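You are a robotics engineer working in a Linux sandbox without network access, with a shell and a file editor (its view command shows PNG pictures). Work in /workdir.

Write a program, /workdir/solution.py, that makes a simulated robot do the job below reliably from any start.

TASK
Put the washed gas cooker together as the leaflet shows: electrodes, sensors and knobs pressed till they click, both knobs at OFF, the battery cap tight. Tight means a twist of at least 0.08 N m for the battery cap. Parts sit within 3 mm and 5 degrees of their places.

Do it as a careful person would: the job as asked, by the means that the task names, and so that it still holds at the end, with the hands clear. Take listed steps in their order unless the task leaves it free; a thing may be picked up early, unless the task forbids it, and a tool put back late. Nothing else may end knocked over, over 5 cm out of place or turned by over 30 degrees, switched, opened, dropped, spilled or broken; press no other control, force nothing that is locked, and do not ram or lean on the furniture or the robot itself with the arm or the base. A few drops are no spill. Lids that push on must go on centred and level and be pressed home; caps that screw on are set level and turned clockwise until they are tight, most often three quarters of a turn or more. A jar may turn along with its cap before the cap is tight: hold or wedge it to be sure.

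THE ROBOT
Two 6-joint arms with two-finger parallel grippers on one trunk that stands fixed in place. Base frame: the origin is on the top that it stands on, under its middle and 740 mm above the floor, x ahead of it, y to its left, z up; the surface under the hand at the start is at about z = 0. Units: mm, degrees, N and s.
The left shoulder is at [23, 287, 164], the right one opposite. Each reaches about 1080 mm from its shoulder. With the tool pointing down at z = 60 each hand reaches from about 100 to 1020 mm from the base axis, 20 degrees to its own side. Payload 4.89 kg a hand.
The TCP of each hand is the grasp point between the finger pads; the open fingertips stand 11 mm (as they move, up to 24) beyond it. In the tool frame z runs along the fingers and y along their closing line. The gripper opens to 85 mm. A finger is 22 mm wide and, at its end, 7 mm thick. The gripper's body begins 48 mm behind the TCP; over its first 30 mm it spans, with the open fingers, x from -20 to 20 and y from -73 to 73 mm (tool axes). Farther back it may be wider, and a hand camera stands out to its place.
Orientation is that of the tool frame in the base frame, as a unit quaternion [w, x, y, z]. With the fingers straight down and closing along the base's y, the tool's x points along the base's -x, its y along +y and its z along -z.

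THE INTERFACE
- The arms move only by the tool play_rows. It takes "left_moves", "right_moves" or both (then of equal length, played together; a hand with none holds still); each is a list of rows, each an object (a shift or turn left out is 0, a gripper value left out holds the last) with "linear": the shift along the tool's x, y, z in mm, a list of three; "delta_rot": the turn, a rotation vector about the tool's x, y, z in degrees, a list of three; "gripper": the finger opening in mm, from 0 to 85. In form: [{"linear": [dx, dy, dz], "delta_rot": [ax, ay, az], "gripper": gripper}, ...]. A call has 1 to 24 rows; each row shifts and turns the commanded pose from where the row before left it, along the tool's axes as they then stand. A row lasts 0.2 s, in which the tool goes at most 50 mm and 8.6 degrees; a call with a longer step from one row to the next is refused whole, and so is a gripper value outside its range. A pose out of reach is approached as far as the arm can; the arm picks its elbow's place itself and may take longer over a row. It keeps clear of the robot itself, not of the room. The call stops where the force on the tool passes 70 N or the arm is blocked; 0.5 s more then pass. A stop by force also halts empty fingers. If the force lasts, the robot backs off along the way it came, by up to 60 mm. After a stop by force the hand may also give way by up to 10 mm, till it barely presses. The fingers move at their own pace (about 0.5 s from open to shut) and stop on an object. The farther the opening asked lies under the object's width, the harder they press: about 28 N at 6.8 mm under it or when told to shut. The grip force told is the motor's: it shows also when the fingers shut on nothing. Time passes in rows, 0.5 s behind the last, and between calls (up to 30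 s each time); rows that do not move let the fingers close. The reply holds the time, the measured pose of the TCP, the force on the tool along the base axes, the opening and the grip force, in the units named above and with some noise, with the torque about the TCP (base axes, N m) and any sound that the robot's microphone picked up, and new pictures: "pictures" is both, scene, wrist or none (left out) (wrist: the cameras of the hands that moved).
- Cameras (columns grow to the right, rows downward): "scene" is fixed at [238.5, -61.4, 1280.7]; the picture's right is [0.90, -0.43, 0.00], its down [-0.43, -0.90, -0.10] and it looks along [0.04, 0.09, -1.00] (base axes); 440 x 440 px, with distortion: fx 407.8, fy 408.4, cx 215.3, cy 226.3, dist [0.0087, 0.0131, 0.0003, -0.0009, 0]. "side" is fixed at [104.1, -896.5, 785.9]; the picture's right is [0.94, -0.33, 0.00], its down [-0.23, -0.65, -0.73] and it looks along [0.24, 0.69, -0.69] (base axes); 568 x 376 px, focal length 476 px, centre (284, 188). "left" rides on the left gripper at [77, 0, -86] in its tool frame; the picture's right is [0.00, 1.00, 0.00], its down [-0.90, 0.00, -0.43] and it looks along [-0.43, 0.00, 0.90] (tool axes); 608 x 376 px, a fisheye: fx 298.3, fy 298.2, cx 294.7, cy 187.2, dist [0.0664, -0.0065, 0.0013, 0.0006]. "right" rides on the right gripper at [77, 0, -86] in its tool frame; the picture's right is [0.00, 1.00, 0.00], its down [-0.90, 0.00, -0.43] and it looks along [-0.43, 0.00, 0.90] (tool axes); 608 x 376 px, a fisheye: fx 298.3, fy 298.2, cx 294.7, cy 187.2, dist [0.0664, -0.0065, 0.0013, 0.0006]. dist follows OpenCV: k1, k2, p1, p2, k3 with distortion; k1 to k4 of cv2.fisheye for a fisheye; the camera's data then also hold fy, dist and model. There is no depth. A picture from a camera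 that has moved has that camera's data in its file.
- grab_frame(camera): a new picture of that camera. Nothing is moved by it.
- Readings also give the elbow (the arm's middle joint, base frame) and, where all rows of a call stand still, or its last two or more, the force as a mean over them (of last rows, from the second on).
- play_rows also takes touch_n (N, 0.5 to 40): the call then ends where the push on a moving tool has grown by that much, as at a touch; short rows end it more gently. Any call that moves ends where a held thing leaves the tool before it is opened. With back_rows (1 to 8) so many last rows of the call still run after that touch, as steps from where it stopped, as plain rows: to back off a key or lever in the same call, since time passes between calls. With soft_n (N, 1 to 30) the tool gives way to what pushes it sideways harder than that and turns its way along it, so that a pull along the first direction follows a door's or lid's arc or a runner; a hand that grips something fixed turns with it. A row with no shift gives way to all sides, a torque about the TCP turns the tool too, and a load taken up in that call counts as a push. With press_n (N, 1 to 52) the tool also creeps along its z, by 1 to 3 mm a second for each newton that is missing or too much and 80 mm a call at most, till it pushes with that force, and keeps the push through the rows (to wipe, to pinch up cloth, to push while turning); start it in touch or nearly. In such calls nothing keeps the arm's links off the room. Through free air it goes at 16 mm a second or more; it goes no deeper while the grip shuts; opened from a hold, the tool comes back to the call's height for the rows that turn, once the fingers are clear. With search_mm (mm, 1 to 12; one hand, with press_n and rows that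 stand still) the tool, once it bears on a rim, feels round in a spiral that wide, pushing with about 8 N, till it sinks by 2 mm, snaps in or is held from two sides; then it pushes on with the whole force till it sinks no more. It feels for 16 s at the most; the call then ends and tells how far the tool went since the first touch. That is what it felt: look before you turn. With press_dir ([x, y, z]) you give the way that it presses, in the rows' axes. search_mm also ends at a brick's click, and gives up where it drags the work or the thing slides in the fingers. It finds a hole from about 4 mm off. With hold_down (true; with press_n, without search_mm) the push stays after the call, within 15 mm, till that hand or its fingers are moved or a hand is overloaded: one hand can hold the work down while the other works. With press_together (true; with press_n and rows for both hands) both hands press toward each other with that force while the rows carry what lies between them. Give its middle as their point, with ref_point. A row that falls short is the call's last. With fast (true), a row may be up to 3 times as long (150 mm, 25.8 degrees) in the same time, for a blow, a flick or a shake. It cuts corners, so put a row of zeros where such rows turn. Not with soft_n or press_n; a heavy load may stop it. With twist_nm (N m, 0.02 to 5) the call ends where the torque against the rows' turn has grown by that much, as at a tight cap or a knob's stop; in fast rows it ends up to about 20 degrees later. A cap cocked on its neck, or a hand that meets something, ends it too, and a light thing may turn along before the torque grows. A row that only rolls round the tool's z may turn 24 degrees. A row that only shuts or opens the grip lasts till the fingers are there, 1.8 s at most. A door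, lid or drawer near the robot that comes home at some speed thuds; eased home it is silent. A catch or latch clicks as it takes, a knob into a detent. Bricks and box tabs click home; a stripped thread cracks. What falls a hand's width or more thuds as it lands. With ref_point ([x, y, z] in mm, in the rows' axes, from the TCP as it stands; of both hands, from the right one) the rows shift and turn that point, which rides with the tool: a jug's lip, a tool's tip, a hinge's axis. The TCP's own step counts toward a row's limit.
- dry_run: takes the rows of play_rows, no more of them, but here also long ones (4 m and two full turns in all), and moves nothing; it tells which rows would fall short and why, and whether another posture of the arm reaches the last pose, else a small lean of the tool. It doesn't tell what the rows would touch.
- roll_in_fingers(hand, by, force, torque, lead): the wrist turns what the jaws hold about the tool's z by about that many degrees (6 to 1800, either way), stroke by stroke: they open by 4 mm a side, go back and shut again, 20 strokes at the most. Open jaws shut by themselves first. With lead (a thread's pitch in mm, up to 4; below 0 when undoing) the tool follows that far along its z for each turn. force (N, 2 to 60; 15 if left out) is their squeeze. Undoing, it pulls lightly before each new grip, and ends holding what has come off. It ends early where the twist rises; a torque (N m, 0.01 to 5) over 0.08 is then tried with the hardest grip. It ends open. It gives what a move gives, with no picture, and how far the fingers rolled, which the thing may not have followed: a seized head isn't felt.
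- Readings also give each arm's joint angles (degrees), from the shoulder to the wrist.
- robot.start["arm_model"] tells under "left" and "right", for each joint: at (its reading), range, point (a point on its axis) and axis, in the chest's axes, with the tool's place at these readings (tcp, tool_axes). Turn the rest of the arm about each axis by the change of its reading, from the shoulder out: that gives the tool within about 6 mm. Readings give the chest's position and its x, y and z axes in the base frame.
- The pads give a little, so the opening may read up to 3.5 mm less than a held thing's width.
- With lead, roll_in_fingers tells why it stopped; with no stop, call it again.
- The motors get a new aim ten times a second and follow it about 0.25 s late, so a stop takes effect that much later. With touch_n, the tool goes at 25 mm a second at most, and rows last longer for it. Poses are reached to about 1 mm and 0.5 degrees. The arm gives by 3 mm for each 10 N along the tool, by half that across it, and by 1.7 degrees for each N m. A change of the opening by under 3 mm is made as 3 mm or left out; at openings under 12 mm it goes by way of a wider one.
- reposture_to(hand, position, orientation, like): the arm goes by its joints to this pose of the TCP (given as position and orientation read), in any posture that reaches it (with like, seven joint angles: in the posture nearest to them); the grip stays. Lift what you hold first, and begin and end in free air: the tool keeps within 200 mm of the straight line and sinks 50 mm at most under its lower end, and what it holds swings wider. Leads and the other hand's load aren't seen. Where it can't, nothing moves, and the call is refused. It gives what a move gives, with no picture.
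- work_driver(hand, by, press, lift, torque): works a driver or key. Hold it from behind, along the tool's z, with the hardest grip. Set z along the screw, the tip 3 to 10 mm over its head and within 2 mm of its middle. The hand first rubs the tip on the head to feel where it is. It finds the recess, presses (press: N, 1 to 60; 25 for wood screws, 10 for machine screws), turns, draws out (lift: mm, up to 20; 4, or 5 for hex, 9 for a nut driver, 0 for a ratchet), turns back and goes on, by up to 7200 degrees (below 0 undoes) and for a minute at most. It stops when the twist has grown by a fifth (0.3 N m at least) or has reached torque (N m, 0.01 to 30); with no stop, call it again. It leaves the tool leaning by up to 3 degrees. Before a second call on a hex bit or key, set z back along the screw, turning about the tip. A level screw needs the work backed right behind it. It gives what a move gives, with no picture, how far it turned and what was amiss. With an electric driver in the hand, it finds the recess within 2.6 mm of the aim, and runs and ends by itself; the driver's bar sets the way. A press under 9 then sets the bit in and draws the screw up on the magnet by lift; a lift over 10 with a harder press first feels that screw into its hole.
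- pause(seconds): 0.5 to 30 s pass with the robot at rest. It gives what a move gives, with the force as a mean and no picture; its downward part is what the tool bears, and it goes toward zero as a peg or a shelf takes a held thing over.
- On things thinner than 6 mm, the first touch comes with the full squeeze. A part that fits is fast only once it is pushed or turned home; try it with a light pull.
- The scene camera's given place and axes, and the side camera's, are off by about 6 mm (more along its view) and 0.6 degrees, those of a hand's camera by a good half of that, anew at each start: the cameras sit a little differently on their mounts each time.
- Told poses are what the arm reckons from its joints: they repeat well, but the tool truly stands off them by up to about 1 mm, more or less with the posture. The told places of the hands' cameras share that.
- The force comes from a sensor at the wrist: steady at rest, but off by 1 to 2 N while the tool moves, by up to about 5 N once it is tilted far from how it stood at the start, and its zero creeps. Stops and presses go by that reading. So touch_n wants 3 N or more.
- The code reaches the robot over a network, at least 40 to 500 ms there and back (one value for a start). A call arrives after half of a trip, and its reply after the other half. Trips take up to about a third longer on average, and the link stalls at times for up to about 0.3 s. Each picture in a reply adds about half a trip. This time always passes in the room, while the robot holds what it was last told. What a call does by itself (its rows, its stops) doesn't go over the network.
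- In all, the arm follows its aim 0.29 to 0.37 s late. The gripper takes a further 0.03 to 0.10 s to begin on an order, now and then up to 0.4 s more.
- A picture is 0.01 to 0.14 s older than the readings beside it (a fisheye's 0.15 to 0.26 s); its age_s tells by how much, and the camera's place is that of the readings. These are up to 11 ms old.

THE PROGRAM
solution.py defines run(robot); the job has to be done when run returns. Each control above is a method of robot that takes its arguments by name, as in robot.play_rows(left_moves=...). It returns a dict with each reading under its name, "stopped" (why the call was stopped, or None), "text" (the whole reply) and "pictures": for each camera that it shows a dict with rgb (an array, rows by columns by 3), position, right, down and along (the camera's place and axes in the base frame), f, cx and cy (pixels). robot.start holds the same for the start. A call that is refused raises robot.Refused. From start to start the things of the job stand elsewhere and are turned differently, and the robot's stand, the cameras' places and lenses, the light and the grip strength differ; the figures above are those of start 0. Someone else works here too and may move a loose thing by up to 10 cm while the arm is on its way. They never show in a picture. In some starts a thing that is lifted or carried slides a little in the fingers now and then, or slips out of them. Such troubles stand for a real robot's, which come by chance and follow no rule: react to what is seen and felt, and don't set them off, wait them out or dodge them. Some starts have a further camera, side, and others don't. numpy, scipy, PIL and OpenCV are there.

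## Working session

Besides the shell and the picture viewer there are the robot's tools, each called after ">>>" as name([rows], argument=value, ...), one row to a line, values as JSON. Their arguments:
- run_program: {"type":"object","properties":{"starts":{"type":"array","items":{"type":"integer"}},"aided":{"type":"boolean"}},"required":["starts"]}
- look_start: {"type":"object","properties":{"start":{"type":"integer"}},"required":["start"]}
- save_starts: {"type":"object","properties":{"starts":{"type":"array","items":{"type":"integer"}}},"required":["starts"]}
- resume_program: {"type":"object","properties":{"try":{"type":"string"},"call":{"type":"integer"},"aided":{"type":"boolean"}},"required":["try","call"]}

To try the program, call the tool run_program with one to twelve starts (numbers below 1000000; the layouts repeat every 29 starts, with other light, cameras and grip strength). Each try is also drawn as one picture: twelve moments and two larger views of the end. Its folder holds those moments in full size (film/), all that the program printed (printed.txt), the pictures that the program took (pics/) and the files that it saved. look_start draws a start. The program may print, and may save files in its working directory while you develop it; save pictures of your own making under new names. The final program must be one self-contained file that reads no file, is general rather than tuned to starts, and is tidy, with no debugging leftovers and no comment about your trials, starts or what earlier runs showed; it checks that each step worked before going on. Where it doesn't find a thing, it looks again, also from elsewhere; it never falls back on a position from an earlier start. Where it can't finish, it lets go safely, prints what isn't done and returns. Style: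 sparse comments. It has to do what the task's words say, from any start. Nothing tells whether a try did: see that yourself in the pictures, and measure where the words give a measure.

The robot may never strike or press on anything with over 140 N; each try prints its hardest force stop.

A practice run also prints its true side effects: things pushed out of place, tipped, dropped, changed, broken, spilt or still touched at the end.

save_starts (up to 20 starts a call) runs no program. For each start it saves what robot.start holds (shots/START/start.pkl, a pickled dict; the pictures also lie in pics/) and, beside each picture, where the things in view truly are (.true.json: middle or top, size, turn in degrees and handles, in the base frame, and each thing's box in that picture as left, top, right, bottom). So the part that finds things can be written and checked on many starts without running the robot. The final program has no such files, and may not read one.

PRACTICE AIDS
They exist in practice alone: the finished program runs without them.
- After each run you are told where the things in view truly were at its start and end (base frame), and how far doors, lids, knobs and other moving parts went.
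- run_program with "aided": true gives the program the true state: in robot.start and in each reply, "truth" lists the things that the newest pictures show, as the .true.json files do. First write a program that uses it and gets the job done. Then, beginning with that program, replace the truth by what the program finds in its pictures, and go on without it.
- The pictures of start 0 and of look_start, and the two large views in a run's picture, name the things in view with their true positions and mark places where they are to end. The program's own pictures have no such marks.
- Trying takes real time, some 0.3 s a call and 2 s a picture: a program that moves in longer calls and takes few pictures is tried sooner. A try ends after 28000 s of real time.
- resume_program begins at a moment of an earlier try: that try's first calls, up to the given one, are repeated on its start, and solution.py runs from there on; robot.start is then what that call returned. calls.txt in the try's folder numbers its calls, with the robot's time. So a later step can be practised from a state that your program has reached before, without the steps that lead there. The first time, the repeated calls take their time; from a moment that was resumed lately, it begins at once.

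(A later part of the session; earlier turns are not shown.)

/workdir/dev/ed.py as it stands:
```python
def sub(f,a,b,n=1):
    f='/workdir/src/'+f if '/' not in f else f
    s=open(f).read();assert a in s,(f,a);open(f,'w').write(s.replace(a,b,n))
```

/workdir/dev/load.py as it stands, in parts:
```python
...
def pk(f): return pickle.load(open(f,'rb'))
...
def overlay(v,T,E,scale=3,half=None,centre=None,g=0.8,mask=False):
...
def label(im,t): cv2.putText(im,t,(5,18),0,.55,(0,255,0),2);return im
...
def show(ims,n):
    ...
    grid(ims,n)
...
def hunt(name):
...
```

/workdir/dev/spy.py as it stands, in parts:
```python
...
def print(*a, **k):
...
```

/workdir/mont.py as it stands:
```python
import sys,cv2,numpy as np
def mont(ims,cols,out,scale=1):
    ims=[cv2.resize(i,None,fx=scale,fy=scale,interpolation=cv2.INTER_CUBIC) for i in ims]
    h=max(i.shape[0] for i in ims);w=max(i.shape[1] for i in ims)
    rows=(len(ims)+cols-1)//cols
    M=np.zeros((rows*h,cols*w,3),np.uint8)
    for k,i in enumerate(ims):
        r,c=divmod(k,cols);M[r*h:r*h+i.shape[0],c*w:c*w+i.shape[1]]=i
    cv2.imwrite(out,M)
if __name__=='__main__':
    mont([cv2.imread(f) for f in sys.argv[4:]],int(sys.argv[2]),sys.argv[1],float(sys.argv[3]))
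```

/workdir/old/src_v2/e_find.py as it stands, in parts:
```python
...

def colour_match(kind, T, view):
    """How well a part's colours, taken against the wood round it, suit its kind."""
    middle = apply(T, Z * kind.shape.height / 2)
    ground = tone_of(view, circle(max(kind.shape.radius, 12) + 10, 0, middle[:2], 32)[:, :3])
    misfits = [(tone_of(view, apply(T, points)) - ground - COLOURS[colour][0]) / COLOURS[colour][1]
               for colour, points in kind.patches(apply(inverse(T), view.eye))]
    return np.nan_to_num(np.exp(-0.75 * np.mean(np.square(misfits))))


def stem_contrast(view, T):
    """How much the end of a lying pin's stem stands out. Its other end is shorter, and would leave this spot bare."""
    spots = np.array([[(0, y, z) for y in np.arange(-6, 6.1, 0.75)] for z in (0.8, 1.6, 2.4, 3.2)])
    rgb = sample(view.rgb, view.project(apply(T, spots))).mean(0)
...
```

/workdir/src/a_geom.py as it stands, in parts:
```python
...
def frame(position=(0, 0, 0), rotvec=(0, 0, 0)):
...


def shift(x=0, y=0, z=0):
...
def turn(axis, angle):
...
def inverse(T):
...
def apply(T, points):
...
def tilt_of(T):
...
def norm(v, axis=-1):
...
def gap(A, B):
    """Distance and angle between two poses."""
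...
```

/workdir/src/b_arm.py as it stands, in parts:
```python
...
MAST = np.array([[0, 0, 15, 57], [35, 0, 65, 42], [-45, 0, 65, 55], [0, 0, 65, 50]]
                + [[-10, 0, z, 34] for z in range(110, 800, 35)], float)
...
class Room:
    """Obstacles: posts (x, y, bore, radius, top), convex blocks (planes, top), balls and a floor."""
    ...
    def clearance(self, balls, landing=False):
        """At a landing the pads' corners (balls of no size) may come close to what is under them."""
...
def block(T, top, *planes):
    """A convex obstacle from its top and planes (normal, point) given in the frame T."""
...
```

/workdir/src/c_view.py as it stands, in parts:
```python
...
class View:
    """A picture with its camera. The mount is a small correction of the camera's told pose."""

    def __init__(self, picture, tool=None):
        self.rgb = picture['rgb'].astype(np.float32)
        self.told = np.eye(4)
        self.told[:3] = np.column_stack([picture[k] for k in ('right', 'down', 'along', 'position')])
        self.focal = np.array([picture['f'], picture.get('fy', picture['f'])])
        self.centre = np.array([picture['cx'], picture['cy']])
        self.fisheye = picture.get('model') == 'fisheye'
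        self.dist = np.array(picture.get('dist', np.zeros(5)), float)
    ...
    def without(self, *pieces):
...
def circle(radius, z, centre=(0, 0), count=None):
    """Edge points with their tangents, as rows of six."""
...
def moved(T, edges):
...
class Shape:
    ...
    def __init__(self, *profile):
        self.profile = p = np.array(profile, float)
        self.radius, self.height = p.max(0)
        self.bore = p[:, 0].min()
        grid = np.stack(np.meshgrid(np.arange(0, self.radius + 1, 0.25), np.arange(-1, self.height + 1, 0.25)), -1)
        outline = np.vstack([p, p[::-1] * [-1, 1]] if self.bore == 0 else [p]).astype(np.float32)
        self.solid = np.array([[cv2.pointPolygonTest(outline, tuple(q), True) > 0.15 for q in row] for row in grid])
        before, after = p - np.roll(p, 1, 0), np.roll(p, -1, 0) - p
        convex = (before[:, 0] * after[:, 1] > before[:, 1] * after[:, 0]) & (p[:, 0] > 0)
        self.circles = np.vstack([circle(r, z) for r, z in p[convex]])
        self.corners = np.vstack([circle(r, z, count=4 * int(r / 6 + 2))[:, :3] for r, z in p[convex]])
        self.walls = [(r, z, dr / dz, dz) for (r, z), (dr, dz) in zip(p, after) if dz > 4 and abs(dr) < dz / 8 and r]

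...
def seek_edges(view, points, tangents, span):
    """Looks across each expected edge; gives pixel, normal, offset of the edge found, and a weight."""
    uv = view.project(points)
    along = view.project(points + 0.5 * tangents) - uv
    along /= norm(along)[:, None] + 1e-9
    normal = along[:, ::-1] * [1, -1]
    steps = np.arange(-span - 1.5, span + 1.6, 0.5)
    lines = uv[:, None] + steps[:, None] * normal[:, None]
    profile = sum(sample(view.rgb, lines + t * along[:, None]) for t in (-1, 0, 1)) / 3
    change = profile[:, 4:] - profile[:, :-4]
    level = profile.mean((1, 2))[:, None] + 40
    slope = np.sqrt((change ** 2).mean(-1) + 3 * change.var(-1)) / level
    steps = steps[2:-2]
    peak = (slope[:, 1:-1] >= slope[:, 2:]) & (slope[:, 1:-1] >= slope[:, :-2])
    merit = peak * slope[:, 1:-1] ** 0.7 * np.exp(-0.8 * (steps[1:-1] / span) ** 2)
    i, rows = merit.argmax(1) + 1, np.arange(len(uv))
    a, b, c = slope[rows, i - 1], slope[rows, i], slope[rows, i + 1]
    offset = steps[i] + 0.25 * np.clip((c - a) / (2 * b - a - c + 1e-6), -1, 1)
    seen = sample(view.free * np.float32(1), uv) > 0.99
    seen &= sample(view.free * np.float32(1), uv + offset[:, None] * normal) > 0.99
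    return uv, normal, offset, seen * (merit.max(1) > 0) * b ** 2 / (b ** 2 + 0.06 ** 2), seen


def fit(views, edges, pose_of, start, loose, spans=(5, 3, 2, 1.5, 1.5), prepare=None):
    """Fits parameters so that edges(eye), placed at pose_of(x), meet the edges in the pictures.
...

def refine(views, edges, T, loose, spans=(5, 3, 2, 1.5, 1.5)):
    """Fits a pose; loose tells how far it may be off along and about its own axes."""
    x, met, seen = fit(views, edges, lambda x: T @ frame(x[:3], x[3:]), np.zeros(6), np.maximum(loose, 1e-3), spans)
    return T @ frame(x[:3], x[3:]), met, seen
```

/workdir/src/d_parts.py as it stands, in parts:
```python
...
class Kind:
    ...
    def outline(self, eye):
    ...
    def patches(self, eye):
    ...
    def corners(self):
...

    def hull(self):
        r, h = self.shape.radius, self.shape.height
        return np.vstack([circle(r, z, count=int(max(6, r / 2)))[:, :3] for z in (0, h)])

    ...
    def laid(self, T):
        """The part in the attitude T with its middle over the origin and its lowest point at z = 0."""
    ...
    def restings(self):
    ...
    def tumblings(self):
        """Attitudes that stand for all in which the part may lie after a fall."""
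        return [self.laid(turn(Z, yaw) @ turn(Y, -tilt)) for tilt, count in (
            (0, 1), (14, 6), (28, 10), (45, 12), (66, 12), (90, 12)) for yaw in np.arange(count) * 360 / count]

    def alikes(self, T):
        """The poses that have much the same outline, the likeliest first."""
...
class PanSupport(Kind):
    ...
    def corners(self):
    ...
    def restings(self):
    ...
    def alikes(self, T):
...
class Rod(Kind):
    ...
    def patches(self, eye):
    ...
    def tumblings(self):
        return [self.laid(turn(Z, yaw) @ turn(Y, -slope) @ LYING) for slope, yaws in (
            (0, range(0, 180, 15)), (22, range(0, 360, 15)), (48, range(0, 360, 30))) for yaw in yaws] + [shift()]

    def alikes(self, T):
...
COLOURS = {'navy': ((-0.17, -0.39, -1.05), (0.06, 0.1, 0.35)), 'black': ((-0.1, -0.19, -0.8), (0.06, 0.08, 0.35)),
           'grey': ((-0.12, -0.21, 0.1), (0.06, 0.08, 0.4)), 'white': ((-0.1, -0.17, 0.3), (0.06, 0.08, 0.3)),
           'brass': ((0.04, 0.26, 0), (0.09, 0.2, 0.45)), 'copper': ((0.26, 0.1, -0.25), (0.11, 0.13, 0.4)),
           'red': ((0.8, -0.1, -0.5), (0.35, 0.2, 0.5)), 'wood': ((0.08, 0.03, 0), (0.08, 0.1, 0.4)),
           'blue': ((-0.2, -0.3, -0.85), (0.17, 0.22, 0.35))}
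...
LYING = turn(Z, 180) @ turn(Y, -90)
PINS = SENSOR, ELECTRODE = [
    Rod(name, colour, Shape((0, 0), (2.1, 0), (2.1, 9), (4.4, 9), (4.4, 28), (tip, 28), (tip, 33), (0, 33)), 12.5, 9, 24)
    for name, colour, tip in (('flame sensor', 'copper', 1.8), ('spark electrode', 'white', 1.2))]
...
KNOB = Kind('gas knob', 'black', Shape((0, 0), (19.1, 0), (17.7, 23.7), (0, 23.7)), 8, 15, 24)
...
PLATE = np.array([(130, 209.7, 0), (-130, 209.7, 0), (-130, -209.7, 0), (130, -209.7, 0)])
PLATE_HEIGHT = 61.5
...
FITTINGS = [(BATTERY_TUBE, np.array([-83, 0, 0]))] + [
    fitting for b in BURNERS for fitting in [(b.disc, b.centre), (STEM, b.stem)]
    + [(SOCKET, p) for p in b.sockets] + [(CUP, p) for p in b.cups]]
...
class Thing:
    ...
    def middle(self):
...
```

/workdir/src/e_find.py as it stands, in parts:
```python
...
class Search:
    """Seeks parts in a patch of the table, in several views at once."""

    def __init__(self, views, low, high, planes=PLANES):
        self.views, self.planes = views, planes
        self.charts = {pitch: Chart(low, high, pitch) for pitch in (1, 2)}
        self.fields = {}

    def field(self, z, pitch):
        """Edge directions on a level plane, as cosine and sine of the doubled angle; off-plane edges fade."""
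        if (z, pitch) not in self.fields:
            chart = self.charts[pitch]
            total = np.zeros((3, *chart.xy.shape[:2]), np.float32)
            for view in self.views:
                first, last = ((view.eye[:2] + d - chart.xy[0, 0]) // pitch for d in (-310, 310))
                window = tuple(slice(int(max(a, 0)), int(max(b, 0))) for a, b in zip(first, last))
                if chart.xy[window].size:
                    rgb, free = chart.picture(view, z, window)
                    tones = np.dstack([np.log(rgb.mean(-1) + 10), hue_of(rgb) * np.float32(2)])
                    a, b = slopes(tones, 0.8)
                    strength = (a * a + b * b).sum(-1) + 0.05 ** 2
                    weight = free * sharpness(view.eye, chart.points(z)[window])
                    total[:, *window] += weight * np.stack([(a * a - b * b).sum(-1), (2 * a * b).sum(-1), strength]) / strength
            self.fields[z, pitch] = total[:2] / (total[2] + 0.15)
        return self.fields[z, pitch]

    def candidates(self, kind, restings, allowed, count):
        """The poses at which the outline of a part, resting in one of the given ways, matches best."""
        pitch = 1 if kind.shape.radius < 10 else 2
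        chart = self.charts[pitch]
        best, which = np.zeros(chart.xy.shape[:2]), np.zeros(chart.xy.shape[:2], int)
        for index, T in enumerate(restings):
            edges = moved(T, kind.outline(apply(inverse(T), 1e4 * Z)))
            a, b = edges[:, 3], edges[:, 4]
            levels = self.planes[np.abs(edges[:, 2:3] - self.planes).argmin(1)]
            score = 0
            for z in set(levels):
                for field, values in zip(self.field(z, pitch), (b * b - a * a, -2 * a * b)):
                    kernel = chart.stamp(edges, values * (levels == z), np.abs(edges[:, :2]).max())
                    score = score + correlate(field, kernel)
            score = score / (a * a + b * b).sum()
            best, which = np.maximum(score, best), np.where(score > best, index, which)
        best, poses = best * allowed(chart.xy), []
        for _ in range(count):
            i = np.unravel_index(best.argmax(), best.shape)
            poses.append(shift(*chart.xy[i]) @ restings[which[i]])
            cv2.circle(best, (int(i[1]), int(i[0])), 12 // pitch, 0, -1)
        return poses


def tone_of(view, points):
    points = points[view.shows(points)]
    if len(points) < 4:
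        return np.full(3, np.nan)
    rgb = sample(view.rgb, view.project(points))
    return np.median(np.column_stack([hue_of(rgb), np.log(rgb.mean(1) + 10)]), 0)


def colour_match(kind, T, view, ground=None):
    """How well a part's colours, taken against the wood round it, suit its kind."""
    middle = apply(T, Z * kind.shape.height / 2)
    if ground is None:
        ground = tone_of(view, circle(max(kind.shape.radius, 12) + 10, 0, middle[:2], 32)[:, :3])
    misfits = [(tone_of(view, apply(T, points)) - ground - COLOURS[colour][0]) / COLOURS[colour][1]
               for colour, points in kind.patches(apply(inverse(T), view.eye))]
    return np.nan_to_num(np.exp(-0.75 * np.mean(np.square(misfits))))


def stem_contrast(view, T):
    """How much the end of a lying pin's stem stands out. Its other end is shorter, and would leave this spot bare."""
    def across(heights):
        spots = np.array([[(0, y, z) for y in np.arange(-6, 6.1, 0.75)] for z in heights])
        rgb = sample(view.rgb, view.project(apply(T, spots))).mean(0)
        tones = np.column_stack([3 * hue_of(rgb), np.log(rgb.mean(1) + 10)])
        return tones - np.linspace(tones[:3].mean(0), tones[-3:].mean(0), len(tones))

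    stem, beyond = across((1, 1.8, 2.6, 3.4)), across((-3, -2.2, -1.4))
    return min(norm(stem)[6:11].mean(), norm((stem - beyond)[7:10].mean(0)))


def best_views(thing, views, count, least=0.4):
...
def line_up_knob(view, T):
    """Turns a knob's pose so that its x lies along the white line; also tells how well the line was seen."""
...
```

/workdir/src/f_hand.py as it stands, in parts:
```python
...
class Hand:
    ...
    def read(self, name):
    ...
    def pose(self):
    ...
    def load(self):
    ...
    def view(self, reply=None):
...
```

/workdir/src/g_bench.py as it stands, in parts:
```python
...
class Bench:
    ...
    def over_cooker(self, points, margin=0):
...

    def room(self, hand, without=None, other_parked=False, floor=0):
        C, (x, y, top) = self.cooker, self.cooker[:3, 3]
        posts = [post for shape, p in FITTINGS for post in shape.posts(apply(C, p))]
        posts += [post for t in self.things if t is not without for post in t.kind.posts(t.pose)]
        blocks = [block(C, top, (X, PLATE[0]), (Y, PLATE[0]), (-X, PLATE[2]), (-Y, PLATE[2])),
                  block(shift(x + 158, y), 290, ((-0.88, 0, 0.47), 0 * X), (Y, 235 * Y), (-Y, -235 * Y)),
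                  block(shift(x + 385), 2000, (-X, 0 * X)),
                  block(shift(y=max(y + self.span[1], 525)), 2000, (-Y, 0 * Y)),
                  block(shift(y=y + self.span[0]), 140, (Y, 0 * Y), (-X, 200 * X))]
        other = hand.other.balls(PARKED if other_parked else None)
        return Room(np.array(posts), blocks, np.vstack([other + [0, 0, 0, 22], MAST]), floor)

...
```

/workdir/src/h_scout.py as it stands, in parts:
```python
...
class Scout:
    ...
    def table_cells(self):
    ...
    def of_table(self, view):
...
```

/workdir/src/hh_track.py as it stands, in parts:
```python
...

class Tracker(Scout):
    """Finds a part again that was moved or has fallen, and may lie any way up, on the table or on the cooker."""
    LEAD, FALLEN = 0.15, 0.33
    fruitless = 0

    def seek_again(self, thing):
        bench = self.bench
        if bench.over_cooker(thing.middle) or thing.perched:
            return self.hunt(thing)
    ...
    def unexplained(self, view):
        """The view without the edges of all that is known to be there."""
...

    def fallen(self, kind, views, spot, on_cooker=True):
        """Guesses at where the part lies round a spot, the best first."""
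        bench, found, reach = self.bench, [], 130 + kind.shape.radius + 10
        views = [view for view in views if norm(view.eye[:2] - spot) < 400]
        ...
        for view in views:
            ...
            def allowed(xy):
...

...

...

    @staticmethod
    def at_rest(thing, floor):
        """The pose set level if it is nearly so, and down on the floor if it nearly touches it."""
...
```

View /tmp/a.png

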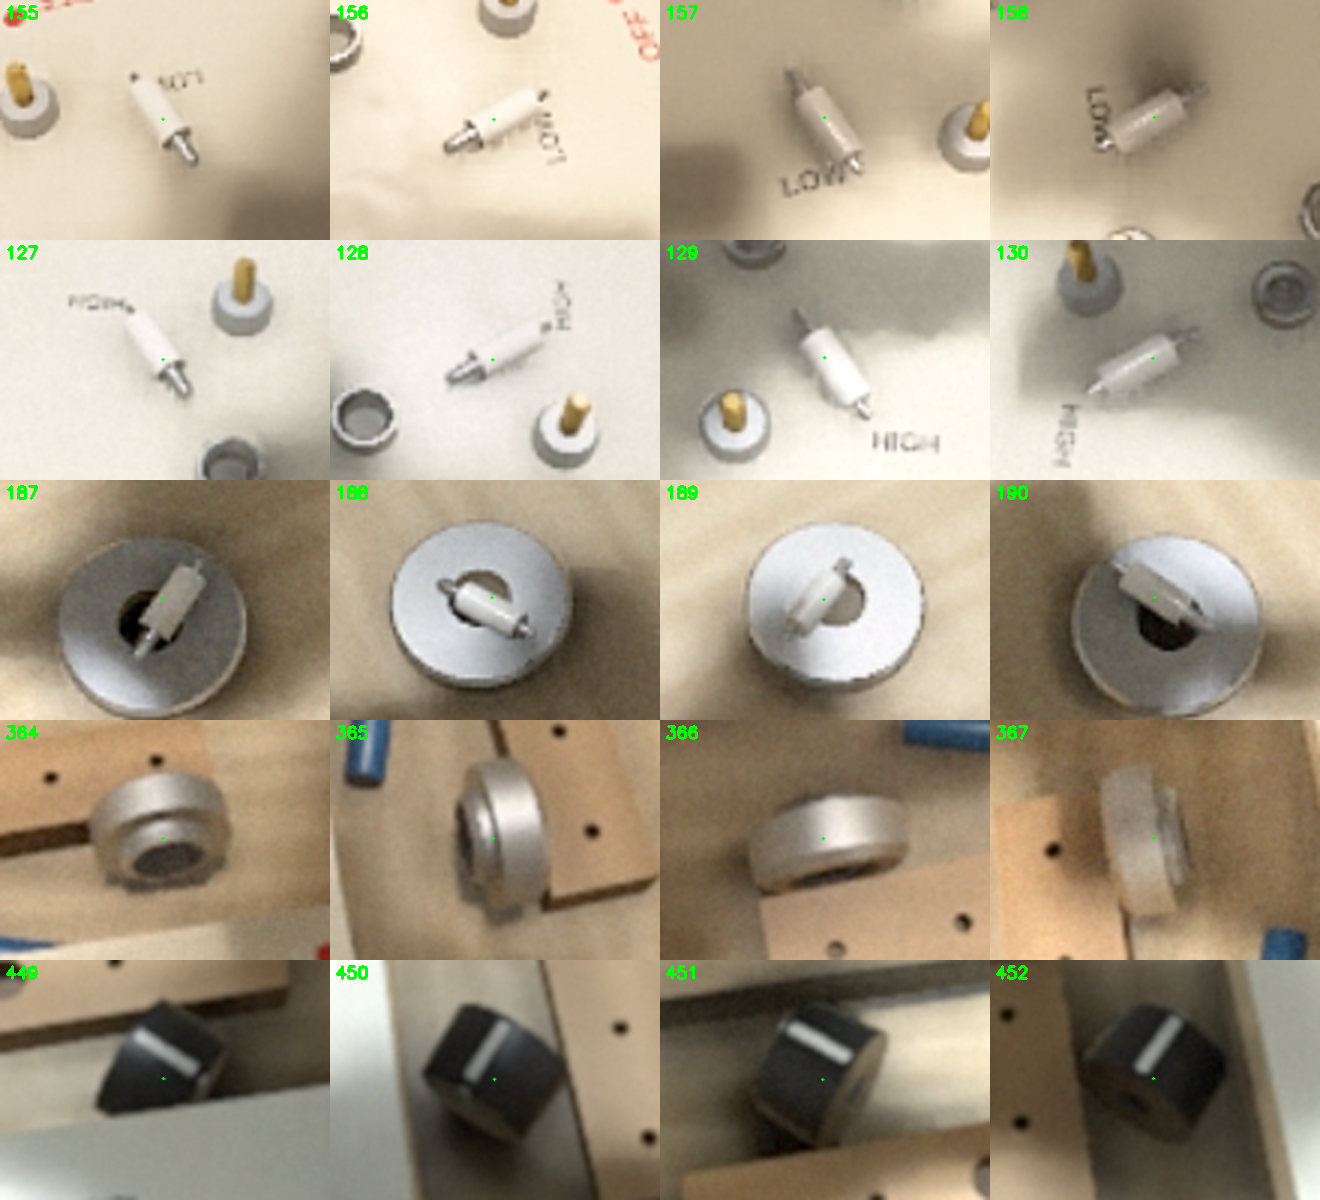

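```bash
cd /workdir && cp -r src old/src_v4 && python3 - <<'E'
import sys; sys.path.insert(0,'dev')
from ed import sub
sub('e_find.py','''    """Seeks parts in a patch of the table, in several views at once."""

''','''    """Seeks parts in a patch of the table, in several views at once."""
    BORDER = 50

''')
sub('e_find.py','''.sum(-1) + 0.05 ** 2
''','''.sum(-1) + (0.83 * view.faint) ** 2
''')
sub('e_find.py','''            self.fields[z, pitch] = total[:2] / (total[2] + 0.15)
''','''            self.fields[z, pitch] = [np.pad(part / (total[2] + 0.15), self.BORDER) for part in total[:2]]
''')
s=open('src/e_find.py').read()
a=s.index('    def candidates(');b=s.index('def tone_of')
s=s[:a]+'''    def match(self, kind, T, pitch):
        """How well the outline of a part in the attitude T meets the edges, all over the chart."""
        edges = moved(T, kind.outline(apply(inverse(T), 1e4 * Z)))
        a, b = edges[:, 3], edges[:, 4]
        weights = np.column_stack([b * b - a * a, -2 * a * b]) / (a * a + b * b).sum()
        levels = self.planes[np.abs(edges[:, 2:3] - self.planes).argmin(1)]
        rows, columns = self.charts[pitch].xy.shape[:2]
        score = np.zeros((rows, columns), np.float32)
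        for (i, j), z, pair in zip((edges[:, :2] / pitch + self.BORDER).round().astype(int), levels, weights):
            for field, weight in zip(self.field(z, pitch), pair):
                cv2.scaleAdd(field[i:i + rows, j:j + columns], weight, score, score)
        return score

    def candidates(self, kind, restings, allowed, count):
        """The poses at which a part, resting in one of the given ways, matches best. allowed maps xy to a mask, or
        to one for each resting."""
        pitch = 1 if kind.shape.radius < 10 else 2
        xy = self.charts[pitch].xy
        best, which = np.zeros(xy.shape[:2], np.float32), np.zeros(xy.shape[:2], int)
        for index, (T, mask) in enumerate(zip(restings, np.broadcast_to(allowed(xy), (len(restings), *best.shape)))):
            score = self.match(kind, T, pitch) * mask if mask.any() else 0
            which[score > best] = index
            best = np.maximum(score, best)
        poses = []
        while len(poses) < count and best.any():
            i, j = map(int, np.unravel_index(best.argmax(), best.shape))
            poses.append(shift(*xy[i, j]) @ restings[which[i, j]])
            cv2.circle(best, (j, i), 12 // pitch, 0, -1)
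        return poses


'''+s[b:]
open('src/e_find.py','w').write(s)
sub('c_view.py','''    """A picture with its camera. The mount is a small correction of the camera's told pose."""
''','''    """A picture with its camera. The mount is a small correction of the camera's told pose; an edge with the
    contrast faint counts half."""
    faint = 0.06
''')
sub('c_view.py','(b ** 2 + 0.06 ** 2)','(b ** 2 + view.faint ** 2)')
E
cat > /tmp/x.py <<'E'
import sys,time,cProfile,pstats; sys.path.insert(0,'/workdir/dev')
from load import *
cv2.setNumThreads(1)
for nm in ('018_start10_158','018_start16_367'):
    h=hunt(nm);tr=Tracker(h['bench'])
    p=cProfile.Profile();p.enable();F=tr.fallen(h['k'],h['views'],h['spot'][:2]);p.disable()
    pstats.Stats(p).sort_stats('cumtime').print_stats(9)
E
OMP_NUM_THREADS=1 python3 /tmp/x.py | grep -v '^$' | cut -c1-150
```

```text
  fallen? [ 486. -207.   75.] tilt 0 0.34 (array([ 0.34,  0.52,  0.93, -3.53,  0.  ]), array([0.34]))
  fallen? [ 325. -120.   91.] tilt 41 0.3 (array([ 0.31,  0.58,  0.9 , 15.96,  0.2 ]), array([0.5 , 0.37]))
  fallen? [ 526. -225.  113.] tilt 15 0.23 (array([ 0.23,  0.71,  0.94, 34.54,  0.  ]), array([0.23]))
         789595 function calls (789559 primitive calls) in 5.286 seconds
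   Ordered by: cumulative time
   List reduced from 337 to 9 due to restriction <9>
   ncalls  tottime  percall  cumtime  percall filename:lineno(function)
        1    0.001    0.001    5.286    5.286 /workdir/src/hh_track.py:82(fallen)
        2    0.066    0.033    4.564    2.282 /workdir/src/e_find.py:108(candidates)
      441    0.210    0.000    4.479    0.010 /workdir/src/e_find.py:95(match)
    47556    0.254    0.000    2.509    0.000 /workdir/src/e_find.py:77(field)
    95112    1.402    0.000    1.402    0.000 {scaleAdd}
    16602    0.901    0.000    0.901    0.000 {method 'reduce' of 'numpy.ufunc' objects}
      120    0.002    0.000    0.798    0.007 /workdir/src/e_find.py:15(picture)
     2699    0.480    0.000    0.653    0.000 /workdir/src/c_view.py:38(project)
       13    0.001    0.000    0.586    0.045 /workdir/src/hh_track.py:105(weigh)
  fallen? [298.  25.  30.] tilt 90 0.29 (array([0.31, 0.74, 0.83, 8.36, 0.  ]), array([0.19, 0.29]))
  fallen? [296.  11.  26.] tilt 90 0.24 (array([0.26, 0.86, 0.82, 3.99, 0.  ]), array([0.24, 0.23]))
  fallen? [264.  71.  18.] tilt 23 0.23 (array([ 0.34,  0.72,  0.28, -0.57,  0.  ]), array([0.23, 0.07]))
         1030102 function calls (1030053 primitive calls) in 3.967 seconds
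   Ordered by: cumulative time
   List reduced from 328 to 9 due to restriction <9>
   ncalls  tottime  percall  cumtime  percall filename:lineno(function)
        1    0.001    0.001    3.967    3.967 /workdir/src/hh_track.py:82(fallen)
        2    0.029    0.015    2.766    1.383 /workdir/src/e_find.py:108(candidates)
      477    0.310    0.001    2.729    0.006 /workdir/src/e_find.py:95(match)
       13    0.001    0.000    1.058    0.081 /workdir/src/hh_track.py:105(weigh)
   193356    1.056    0.000    1.056    0.000 {scaleAdd}
       30    0.000    0.000    1.012    0.034 /workdir/src/hh_track.py:112(fitted)
       30    0.028    0.001    1.011    0.034 /workdir/src/c_view.py:167(fit)
    96678    0.092    0.000    0.972    0.000 /workdir/src/e_find.py:77(field)
     1027    0.047    0.000    0.713    0.001 /workdir/src/c_view.py:132(edges)
```

```bash
cd /workdir && python3 - <<'E'
import sys; sys.path.insert(0,'dev')
from ed import sub
sub('d_parts.py','''        """Attitudes that stand for all in which the part may lie after a fall."""
        return [self.laid(turn(Z, yaw) @ turn(Y, -tilt)) for tilt, count in (
            (0, 1), (14, 6), (28, 10), (45, 12), (66, 12), (90, 12)) for yaw in np.arange(count) * 360 / count]
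''','''        """Attitudes that stand for all in which the part may lie after a fall, by their tilt."""
        return {tilt: [self.laid(turn(Z, yaw) @ turn(Y, -tilt)) for yaw in np.arange(count) * 360 / count]
                for tilt, count in ((0, 1), (14, 6), (28, 10), (45, 12), (66, 16), (90, 16))}
''')
sub('d_parts.py','''        return [self.laid(turn(Z, yaw) @ turn(Y, -slope) @ LYING) for slope, yaws in (
            (0, range(0, 180, 15)), (22, range(0, 360, 15)), (48, range(0, 360, 30))) for yaw in yaws] + [shift()]
''','''        return {tilt: [self.laid(turn(Z, yaw) @ turn(Y, tilt - 90) @ LYING) for yaw in np.arange(count) * 360 / count]
                for tilt, count in ((0, 1), (42, 12), (68, 24), (90, 24))}
''')
sub('c_view.py','''        self.walls = [''','''        self.surface = np.vstack([circle(*spot[:2], count=8 + int(spot[0]))[:, :3] for a, b in zip(p, p + after)
                                  for spot in np.linspace(a, b, int(norm(b - a) / 6 + 1), endpoint=False)])
        self.walls = [''')
sub('d_parts.py','''    def hull(self):
        r, h =''','''    def surface(self):
        return self.shape.surface

    def hull(self):
        r, h =''')
sub('d_parts.py','''    def hull(self):
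        return np.vstack([circle(76''','''    def surface(self):
        return self.corners()

    def hull(self):
        return np.vstack([circle(76''')
s=open('src/hh_track.py').read()
a=s.index('    def fallen(');b=s.index('    @staticmethod\n    def at_rest')
s=s[:a]+'''    def relief(self, xy, reach):
        """How high whatever is known reaches, within some way of each point of a chart."""
        bench, pitch = self.bench, xy[1, 0, 0] - xy[0, 0, 0]
        heights = np.float32(PLATE_HEIGHT) * bench.over_cooker(xy, reach)
        for x, y, _, radius, top in sorted(bench.posts().tolist(), key=lambda post: post[4]):
            column, row = np.int32(([x, y] - xy[0, 0]) / pitch).tolist()[::-1]
            heights = np.maximum(heights, cv2.circle(0 * heights, (column, row), int((radius + reach) / pitch), top, -1))
        return heights

    def fallen(self, kind, views, spot, reach=130, on_cooker=True):
        """Guesses at where the part lies round a spot, the best first."""
        bench, found, size = self.bench, [], max(kind.shape.radius, kind.shape.height / 2)
        views = [view for view in views if norm(view.eye[:2] - spot) < 400]
        for view in views:
            view.wood = tone_of(self.of_table(view), self.table_cells())
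        views = [self.unexplained(view) for view in views]
        for floor, rises in ((0, (0, 8, 16)), (PLATE_HEIGHT, (0, 6, 14, 22, 32, 40)))[:1 + on_cooker]:
            def allowed(xy, rises):
                local = (xy - bench.cooker[:2, 3]) @ bench.cooker[:2, :2]
                behind = (local[..., 0] > PLATE[0, 0]) & (np.abs(local[..., 1]) < 250)
                inside = (np.abs(xy - spot).max(-1) < reach) & (bench.over_cooker(xy) == bool(floor)) & ~behind
                return inside & (self.relief(xy, size + 3) >= floor + np.reshape(rises, (-1, 1, 1)))

            some = [view.without(*[] if floor else [apply(bench.cooker, PLATE)]) for view in views]
            for view in some if floor else ():
                view.faint = FAINT
            search = Search(some, spot - reach - size - 10, spot + reach + size + 10, floor + np.arange(2, 170, 4))
            poses = [bench.cooker @ seat.pose for seat in bench.seats if floor and seat.kind is kind and not seat.thing]
            for tilt, attitudes in kind.tumblings().items() if some else ():
                restings = [shift(z=floor + rise) @ T for rise in rises for T in attitudes]
                props = [max(rise - 3, 3 * (0 < tilt < 90)) for rise in rises for _ in attitudes]
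                poses += search.candidates(kind, restings, lambda xy: allowed(xy, props), 3 + 3 * (tilt % 90 == 0))
            found += [self.weigh(Thing(kind, T), some, floor) for T in poses]
        found.sort(key=lambda thing: -thing.score)
        for t in found[:3]: print('  fallen?', np.round(t.middle), 'tilt', round(tilt_of(t.pose)), round(t.score, 2), getattr(t, 'why', ''))  #D
        return found

    def footing(self, thing):
        """Less than 1 if the part could not rest so: if it floats, overhangs its props, or sinks into them."""
        bench, points = self.bench, apply(thing.pose, thing.kind.surface())
        room = Room(bench.posts(), [bench.body()], MAST, 0)
        gaps = room.clearance(np.column_stack([points, np.zeros(len(points))])[:, None])
        props = cv2.convexHull(points[gaps < max(gaps.min(), 0) + 2.5, :2].astype(np.float32))
        overhang = -cv2.pointPolygonTest(props, tuple(thing.middle[:2]), True)
        nested = any(seat.kind is thing.kind and gap(bench.cooker @ seat.pose, thing.pose)[0] < 15 for seat in bench.seats)
        thing.feet = gaps.min(), overhang, nested  #D
        return (np.interp(gaps.min(), (-8, -3.5, 2.5, 7), (1 if nested else 0.4, 1, 1, 0.3))
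                * np.interp(overhang, (4, 12), (1, 0.5)))

    def weigh(self, thing, views, floor):
        """Fits a part in all six degrees of freedom, either way up, and scores it."""
        kind, views = thing.kind, best_views(thing, views, 6, 0.15)
        centre, loose = shift(z=kind.shape.height / 2), (3, 3, 3, 12, 12, 0.001 if kind.round else 10)
        if len(views) < 2:
            return replace(thing, score=0)

        def fitted(T, spans):
            def pose_of(x):
                return T @ centre @ frame(x[:3], x[3:]) @ inverse(centre)

            x, met, seen = fit(views, kind.edges, pose_of, np.zeros(6), loose, spans)
            return pose_of(x), met, seen

        results = []
        for start in kind.alikes(fitted(thing.pose, (7, 5, 4, 3))[0]):
            T, met, seen = fitted(start, (4, 3, 2, 1.5, 1.5))
            guess, colour = Thing(kind, T), max(colour_match(kind, T, view, view.wood) for view in views)
            guess.score = met * min(seen / 0.5, 1) ** 0.5 * (0.15 + 0.85 * colour) ** 0.4 * self.footing(guess)
            stem = np.mean([stem_contrast(view, T) for view in views]) if kind in PINS and guess.lying else 0
            guess.why = np.round([met, seen, colour, *guess.feet, stem], 2)  #D
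            results.append((guess.score * (0.9 if guess.overturned else 1) + stem, guess))
        guess = max(results, key=lambda result: result[0])[1]
        guess.pose = self.at_rest(guess, floor)
        if kind is KNOB and tilt_of(guess.pose) < 30:
            guess.pose = line_up_knob(views[0], guess.pose)[0]
        return guess

'''+s[b:]
s=s.replace('class Tracker','FAINT = 0.06\n\n\nclass Tracker')
open('src/hh_track.py','w').write(s)
sub('g_bench.py','''    def room(self, hand, without=None, other_parked=False, floor=0):
        C, (x, y, top) = self.cooker, self.cooker[:3, 3]
        posts = [post for shape, p in FITTINGS for post in shape.posts(apply(C, p))]
        posts += [post for t in self.things if t is not without for post in t.kind.posts(t.pose)]
        blocks = [block(C, top, (X, PLATE[0]), (Y, PLATE[0]), (-X, PLATE[2]), (-Y, PLATE[2])),
''','''    def posts(self, without=None):
        return np.array([post for shape, p in FITTINGS for post in shape.posts(apply(self.cooker, p))]
                        + [post for t in self.things if t is not without for post in t.kind.posts(t.pose)])

    def body(self):
        return block(self.cooker, self.cooker[2, 3], (X, PLATE[0]), (Y, PLATE[0]), (-X, PLATE[2]), (-Y, PLATE[2]))

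    def room(self, hand, without=None, other_parked=False, floor=0):
        x, y = self.cooker[:2, 3]
        blocks = [self.body(),
''')
sub('g_bench.py','Room(np.array(posts), blocks','Room(self.posts(without), blocks')
E
cat > dev/hset.py <<'E'
import sys; sys.path.insert(0,'/workdir/dev')
from load import *
# the hunts for trying the finder: name, true middle, true tilt
HAND={(3,'flame sensor'):[(75,(275,-101,6)),(101,(427,-333,4))],(3,'spark electrode'):[(146,(202,45,4))],(3,'gas knob'):[(531,(147,-93,12)),(557,(250,193,12))],
(5,'spark electrode'):[(145,(144,87,4))],(5,'gas knob'):[(432,(287,96,18)),(466,(231,-108,18))],(7,'flame sensor'):[(0,(86,-47,4))],(8,'gas knob'):[(0,(162,-31,12))],
(9,'spark electrode'):[(0,(171,822,4))],(10,'flame sensor'):[(0,(411,-488,4))],(11,'flame sensor'):[(0,(82,107,4))],(11,'spark electrode'):[(149,(498,306,72)),(206,(305,235,5))],
(12,'flame sensor'):[(0,(287,32,4))],(12,'spark electrode'):[(297,(262,193,4))],(13,'spark electrode'):[(0,(161,232,4))],(15,'flame sensor'):[(0,(220,-112,4))],(15,'spark electrode'):[(0,(539,-175,66))],
(16,'flame sensor'):[(87,(144,-119,4))],(16,'spark electrode'):[(141,(500,166,66)),(166,(315,288,5))]}
H20={(6,102):(476,2,69),(12,117):(481,-99,72),(13,189):(109,-186,7),(13,207):(486,84,69),(13,268):(493,88,73),(16,152):(467,281,7)}
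out=[];cnt={}
for f in sorted(glob.glob('/workdir/hunts/*_e.pk'),key=lambda f:(f.split('_')[0],int(f.split('_')[1][5:]),int(f.split('_')[2]))):
    h=pk(f);s=int(h['run'].split('start')[1])
    if len(h['views'])<2: continue
    T=[(np.array(t['centre']),t['tilt']) for t in h['truth']]
    if not T: T=[(np.array(H20[s,h['n']] if h['run'][:3]=='020' else [p for n,p in HAND[s,h['kind']] if n<=h['n']][-1],float),None)]
    p,t=min(T,key=lambda x:norm(x[0][:2]-h['spot'][:2]));inside=np.abs(p-h['spot'])[:2].max()<125
    key=(h['run'],h['kind'],tuple((p/8).round()),inside,tuple((h['spot'][:2]/(50 if inside else 150)).round()))
    if key in cnt: continue
    cnt[key]=1;out.append((os.path.basename(f)[:-5],h['kind'],T,inside))
pickle.dump(out,open('/workdir/hunts/set.pkl','wb'));print(len(out),sum(o[3] for o in out))
E
python3 dev/hset.py
cat > dev/heval.py <<'E'
import os;os.environ['OMP_NUM_THREADS']='1';os.environ['OPENBLAS_NUM_THREADS']='1'
import sys,time,builtins; sys.path.insert(0,'/workdir/dev')
import load
from load import *
from multiprocessing import Pool
cv2.setNumThreads(1);load.print=lambda *a,**k:None
for a in sys.argv[3:]: exec(a,load.__dict__)
def one(o):
    h=hunt(o[0]+'_e');t0=time.process_time();F=Tracker(h['bench']).fallen(h['k'],h['views'],h['spot'][:2])
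    return o,[(t.pose,t.middle,t.score,getattr(t,'why',None)) for t in F],time.process_time()-t0
S=[o for o in pk('/workdir/hunts/set.pkl') if re.search(sys.argv[2],o[0]+' '+o[1])]
with Pool(2) as p: R=p.map(one,S,1)
pickle.dump(R,open('/tmp/'+sys.argv[1]+'.pk','wb'))
E
cat > dev/hshow.py <<'E'
import sys; sys.path.insert(0,'/workdir/dev')
from load import *
np.set_printoptions(suppress=True,linewidth=200)
R=pk('/tmp/'+sys.argv[1]+'.pk');good=[];bad=[];lim=float(sys.argv[2]) if len(sys.argv)>2 else .3
def f(c): return f'{c[1].round()} t{tilt_of(c[0]):.0f} {c[2]:.2f} {c[3]}' if c else '-'
for (nm,k,T,inside),F,dt in R:
    def right(c): return any(norm(c[1]-p)<9+(k=='pan support')*8 and (t is None or min(abs(tilt_of(c[0])-t),abs(180-tilt_of(c[0])-t))<20) for p,t in T)
    def near(c): return any(norm(c[1]-p)<25 for p,t in T)
    g=next((c for c in F if right(c)),None);b=next((c for c in F if not near(c)),None);gs=g[2] if g else 0;bs=b[2] if b else 0
    if inside: good.append(gs)
    bad.append(bs)
    if inside and (gs<.42 or not right(F[0])): print('MISS',nm[4:],k,[(p,t) for p,t in T][0],f(g),'| top',f(F[0]) if F and F[0] is not g else '')
    if bs>lim: print('FP  ',nm[4:],k,f(b),round(gs,2))
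print('true',np.percentile(good,[0,5,10,25,50]).round(2),len(good),'false',np.percentile(bad,[50,75,90,95,100]).round(2),len(bad),'cpu',np.mean([r[2] for r in R]).round(1))
E
time timeout 570 python3 dev/heval.py r1 'start1[0-2]' && python3 dev/hshow.py r1
```

```text
221 160
FP   start10_158 spark electrode [ 486. -210.   85.] t136 0.42 [ 0.48  0.51  0.66 -2.63 -1.62  0.    0.03] 0.63
FP   start10_173 spark electrode [ 721. -377.   13.] t22 0.31 [ 0.46  0.8   0.26 -3.08  2.65  0.    0.  ] 0
FP   start10_216 spark electrode [338. -80.  78.] t9 0.36 [0.37 0.74 0.91 0.16 0.46 0.   0.  ] 0
FP   start10_221 spark electrode [332.  19.  78.] t7 0.40 [ 0.4   0.73  0.96 -0.73 -0.01  0.    0.  ] 0
FP   start11_48 flame sensor [ 84. 146.   4.] t90 0.70 [ 0.72  0.83  0.92 -0.46 -3.8   0.    0.36] 0.79
MISS start11_53 flame sensor (array([ 82., 107.,   4.]), None) [ 81. 108.   4.] t90 0.67 [ 0.71  1.    0.84 -1.43 -3.8   0.    0.64] | top [ 83. 147.   4.] t90 0.73 [ 0.74  0.91  0.93 -1.12 -3.81  0.    0.48]
FP   start11_53 flame sensor [ 83. 147.   4.] t90 0.73 [ 0.74  0.91  0.93 -1.12 -3.81  0.    0.48] 0.67
FP   start11_211 spark electrode [336. 204.  68.] t62 0.31 [ 0.31  1.    0.98 -3.47  0.38  0.    0.17] 0.54
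FP   start11_225 spark electrode [786. 475.   3.] t99 0.39 [ 0.42  0.51  0.77 -2.93 -4.1   0.    0.25] 0
FP   start12_220 spark electrode [484.  91.  85.] t70 0.34 [ 0.39  0.66  0.84 -1.67  5.52  0.    1.2 ] 0.7
MISS start12_253 spark electrode (array([504., 130.,  87.]), 0) [505. 131.  85.] t9 0.25 [ 0.53  0.5   0.   -3.8  -3.05  1.    0.  ] | top [488. 112.  81.] t80 0.31 [ 0.48  0.57  0.21 -2.31  1.98  0.    1.64]
FP   start12_253 spark electrode [486.  93.  83.] t71 0.30 [ 0.41  0.75  0.54 -2.68  5.65  0.    1.42] 0.25
MISS start12_272 spark electrode (array([149.,  59.,  17.]), 0) [148.  60.  16.] t0 0.39 [ 0.74  1.    0.06 -0.36 -1.85  0.    0.  ] | top 
true [0.25 0.46 0.54 0.61 0.67] 41 false [0.24 0.28 0.35 0.4  0.73] 55 cpu 6.8
real	3m12.355s
user	6m12.354s
sys	0m1.566s
```

```bash
cd /workdir && cat > dev/hpic.py <<'E'
import sys; sys.path.insert(0,'/workdir/dev')
from load import *
# hpic results name:index ... ; index t = the true place
R={r[0][0][4:]:r for r in pk('/tmp/'+sys.argv[1]+'.pk')};ims=[]
for a in sys.argv[2:]:
    nm,i=a.split(':');o,F,_=R[nm];h=hunt(o[0]+'_e');k=h['k']
    c=F[int(i)] if i.isdigit() else min(F,key=lambda c:norm(c[1]-(o[2][0][0] if i=='t' else np.array(i.split(','),float))))
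    print(nm,c[1].round(),round(tilt_of(c[0])),round(c[2],2),c[3]);w=int(max(40,k.shape.radius*2))
    row=[label(cv2.resize(overlay(v,c[0],k.edges(apply(inverse(c[0]),v.eye))[::3],3,(w,w*3//4)),(300,225)),nm) for v in h['views'][:4]]
    ims+=row+[row[0]*0]*(4-len(row))
show(ims,4)
E
python3 dev/hpic.py r1 start12_253:t start12_272:t start10_158:1 start10_221:0 start11_225:0
```

```text
start12_253 [505. 131.  85.] 0 0.23 [ 0.5   0.48  0.   -5.05 -3.96  1.    0.  ]
start12_272 [148.  60.  16.] 0 0.39 [ 0.74  1.    0.06 -0.36 -1.85  0.    0.  ]
start10_158 [ 486. -210.   85.] 136 0.42 [ 0.48  0.51  0.66 -2.63 -1.62  0.    0.03]
start10_221 [332.  19.  78.] 7 0.4 [ 0.4   0.73  0.96 -0.73 -0.01  0.    0.  ]
start11_225 [786. 475.   3.] 99 0.39 [ 0.42  0.51  0.77 -2.93 -4.1   0.    0.25]
```

View /tmp/a.png

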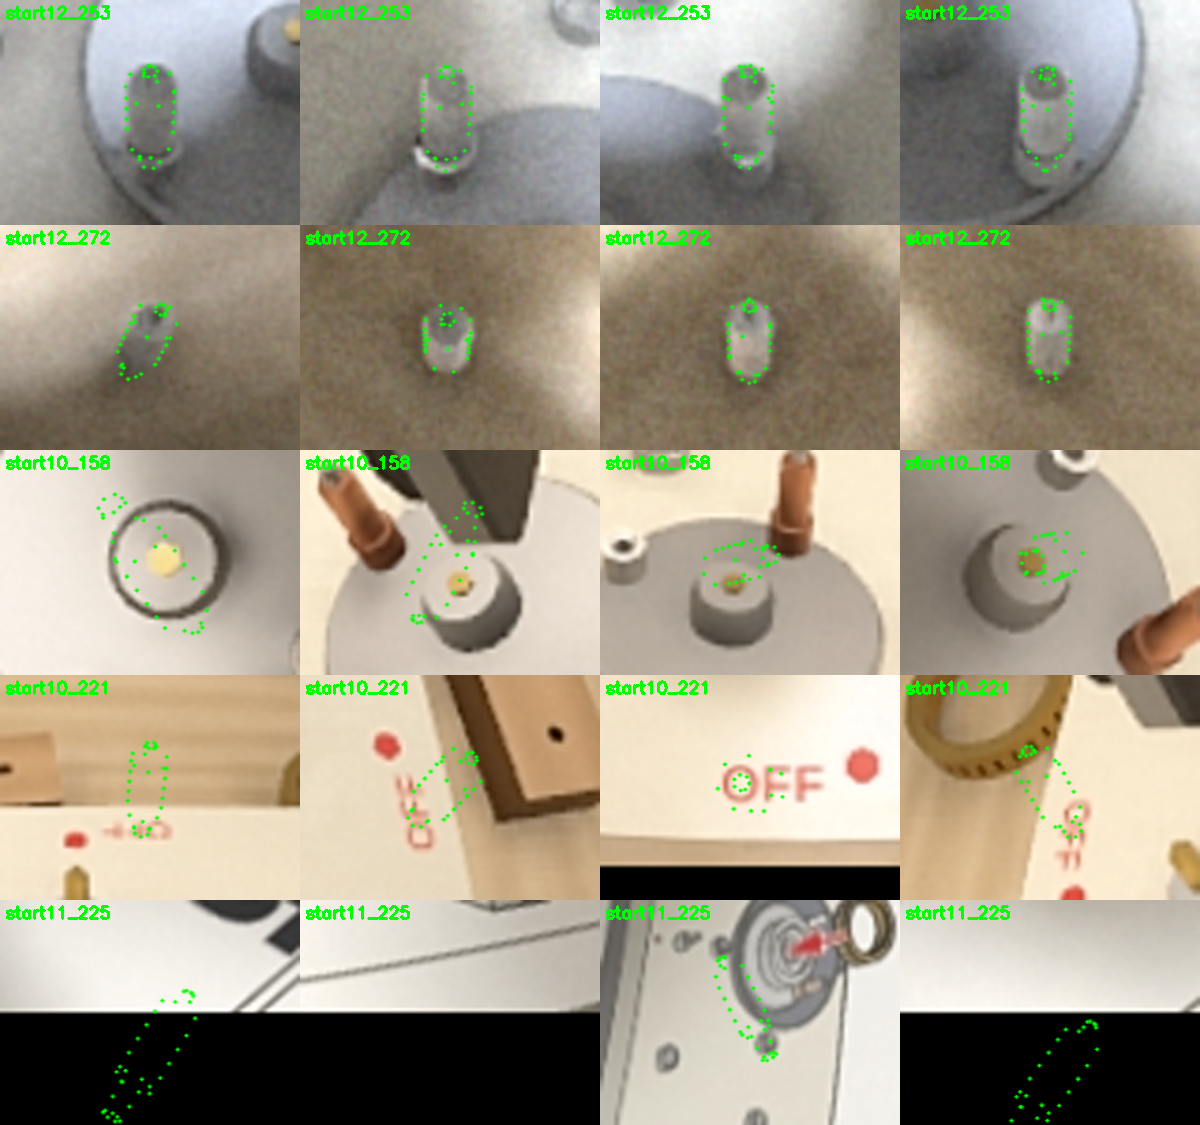

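```bash
cd /workdir && python3 - <<'E'
import sys; sys.path.insert(0,'dev')
from ed import sub
s=open('src/e_find.py').read()
a=s.index('def colour_match');b=s.index('def stem_contrast')
s=s[:a]+'''def colour_match(kind, T, view):
    """How well a part's colours suit its kind, taken against the wood round it or else the table's usual tone."""
    middle = apply(T, Z * kind.shape.height / 2)
    grounds = [tone_of(view, circle(max(kind.shape.radius, 12) + 10, 0, middle[:2], 32)[:, :3] + view.floor * Z)]
    if view.wood is not None:
        grounds += [view.wood, np.r_[view.wood[:2], grounds[0][2] - 0.3]]
    misfits = [(tone_of(view, apply(T, points)) - grounds - COLOURS[colour][0]) / COLOURS[colour][1]
               for colour, points in kind.patches(apply(inverse(T), view.eye))]
    return np.nan_to_num(np.exp(-0.75 * np.mean(np.square(misfits), (0, 2)))).max()


'''+s[b:]
open('src/e_find.py','w').write(s)
sub('c_view.py','    faint = 0.06\n','    faint, floor, wood = 0.06, 0, None\n')
sub('c_view.py','''def refine(''','''def agreement(view, edges, T):
    """The share of the visible edges that a picture bears out, and the share that is visible."""
    rows = moved(T, edges(apply(inverse(T), view.eye)))
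    _, _, offset, weight, seen = seek_edges(view, rows[:, :3], rows[:, 3:], 1.5)
    return weight[np.abs(offset) < 1].sum() / max(seen.sum(), 1), seen.mean()


def refine(''')
sub('hh_track.py','''                view.faint = FAINT
''','''                view.faint, view.floor = FAINT, floor
''')
sub('hh_track.py','colour_match(kind, T, view, view.wood)','colour_match(kind, T, view)')
sub('hh_track.py','kind, views = thing.kind, best_views(thing, views, 6, 0.15)','kind, all_views, views = thing.kind, views, best_views(thing, views, 6, 0.15)')
sub('hh_track.py','''stem], 2)  #D
''','''stem], 2)  #D
            guess.each = np.array([(*agreement(v, kind.edges, T), colour_match(kind, T, v), norm(v.eye - guess.middle)) for v in all_views])  #D
''')
sub('/workdir/dev/heval.py',"getattr(t,'why',None))","getattr(t,'why',None),getattr(t,'each',None))")
E
(python3 dev/heval.py r2 . > /tmp/r2.log 2>&1; python3 dev/heval.py r3 'electrode|head|bezel' 'FAINT=0.03' > /tmp/r3.log 2>&1 ) ; cat /tmp/r2.log /tmp/r3.log; python3 dev/hshow.py r2 .36
```

```text
Still running in the background as job /tmp/bash_jobs.1000/b938bea04167 (pid 7179).
```

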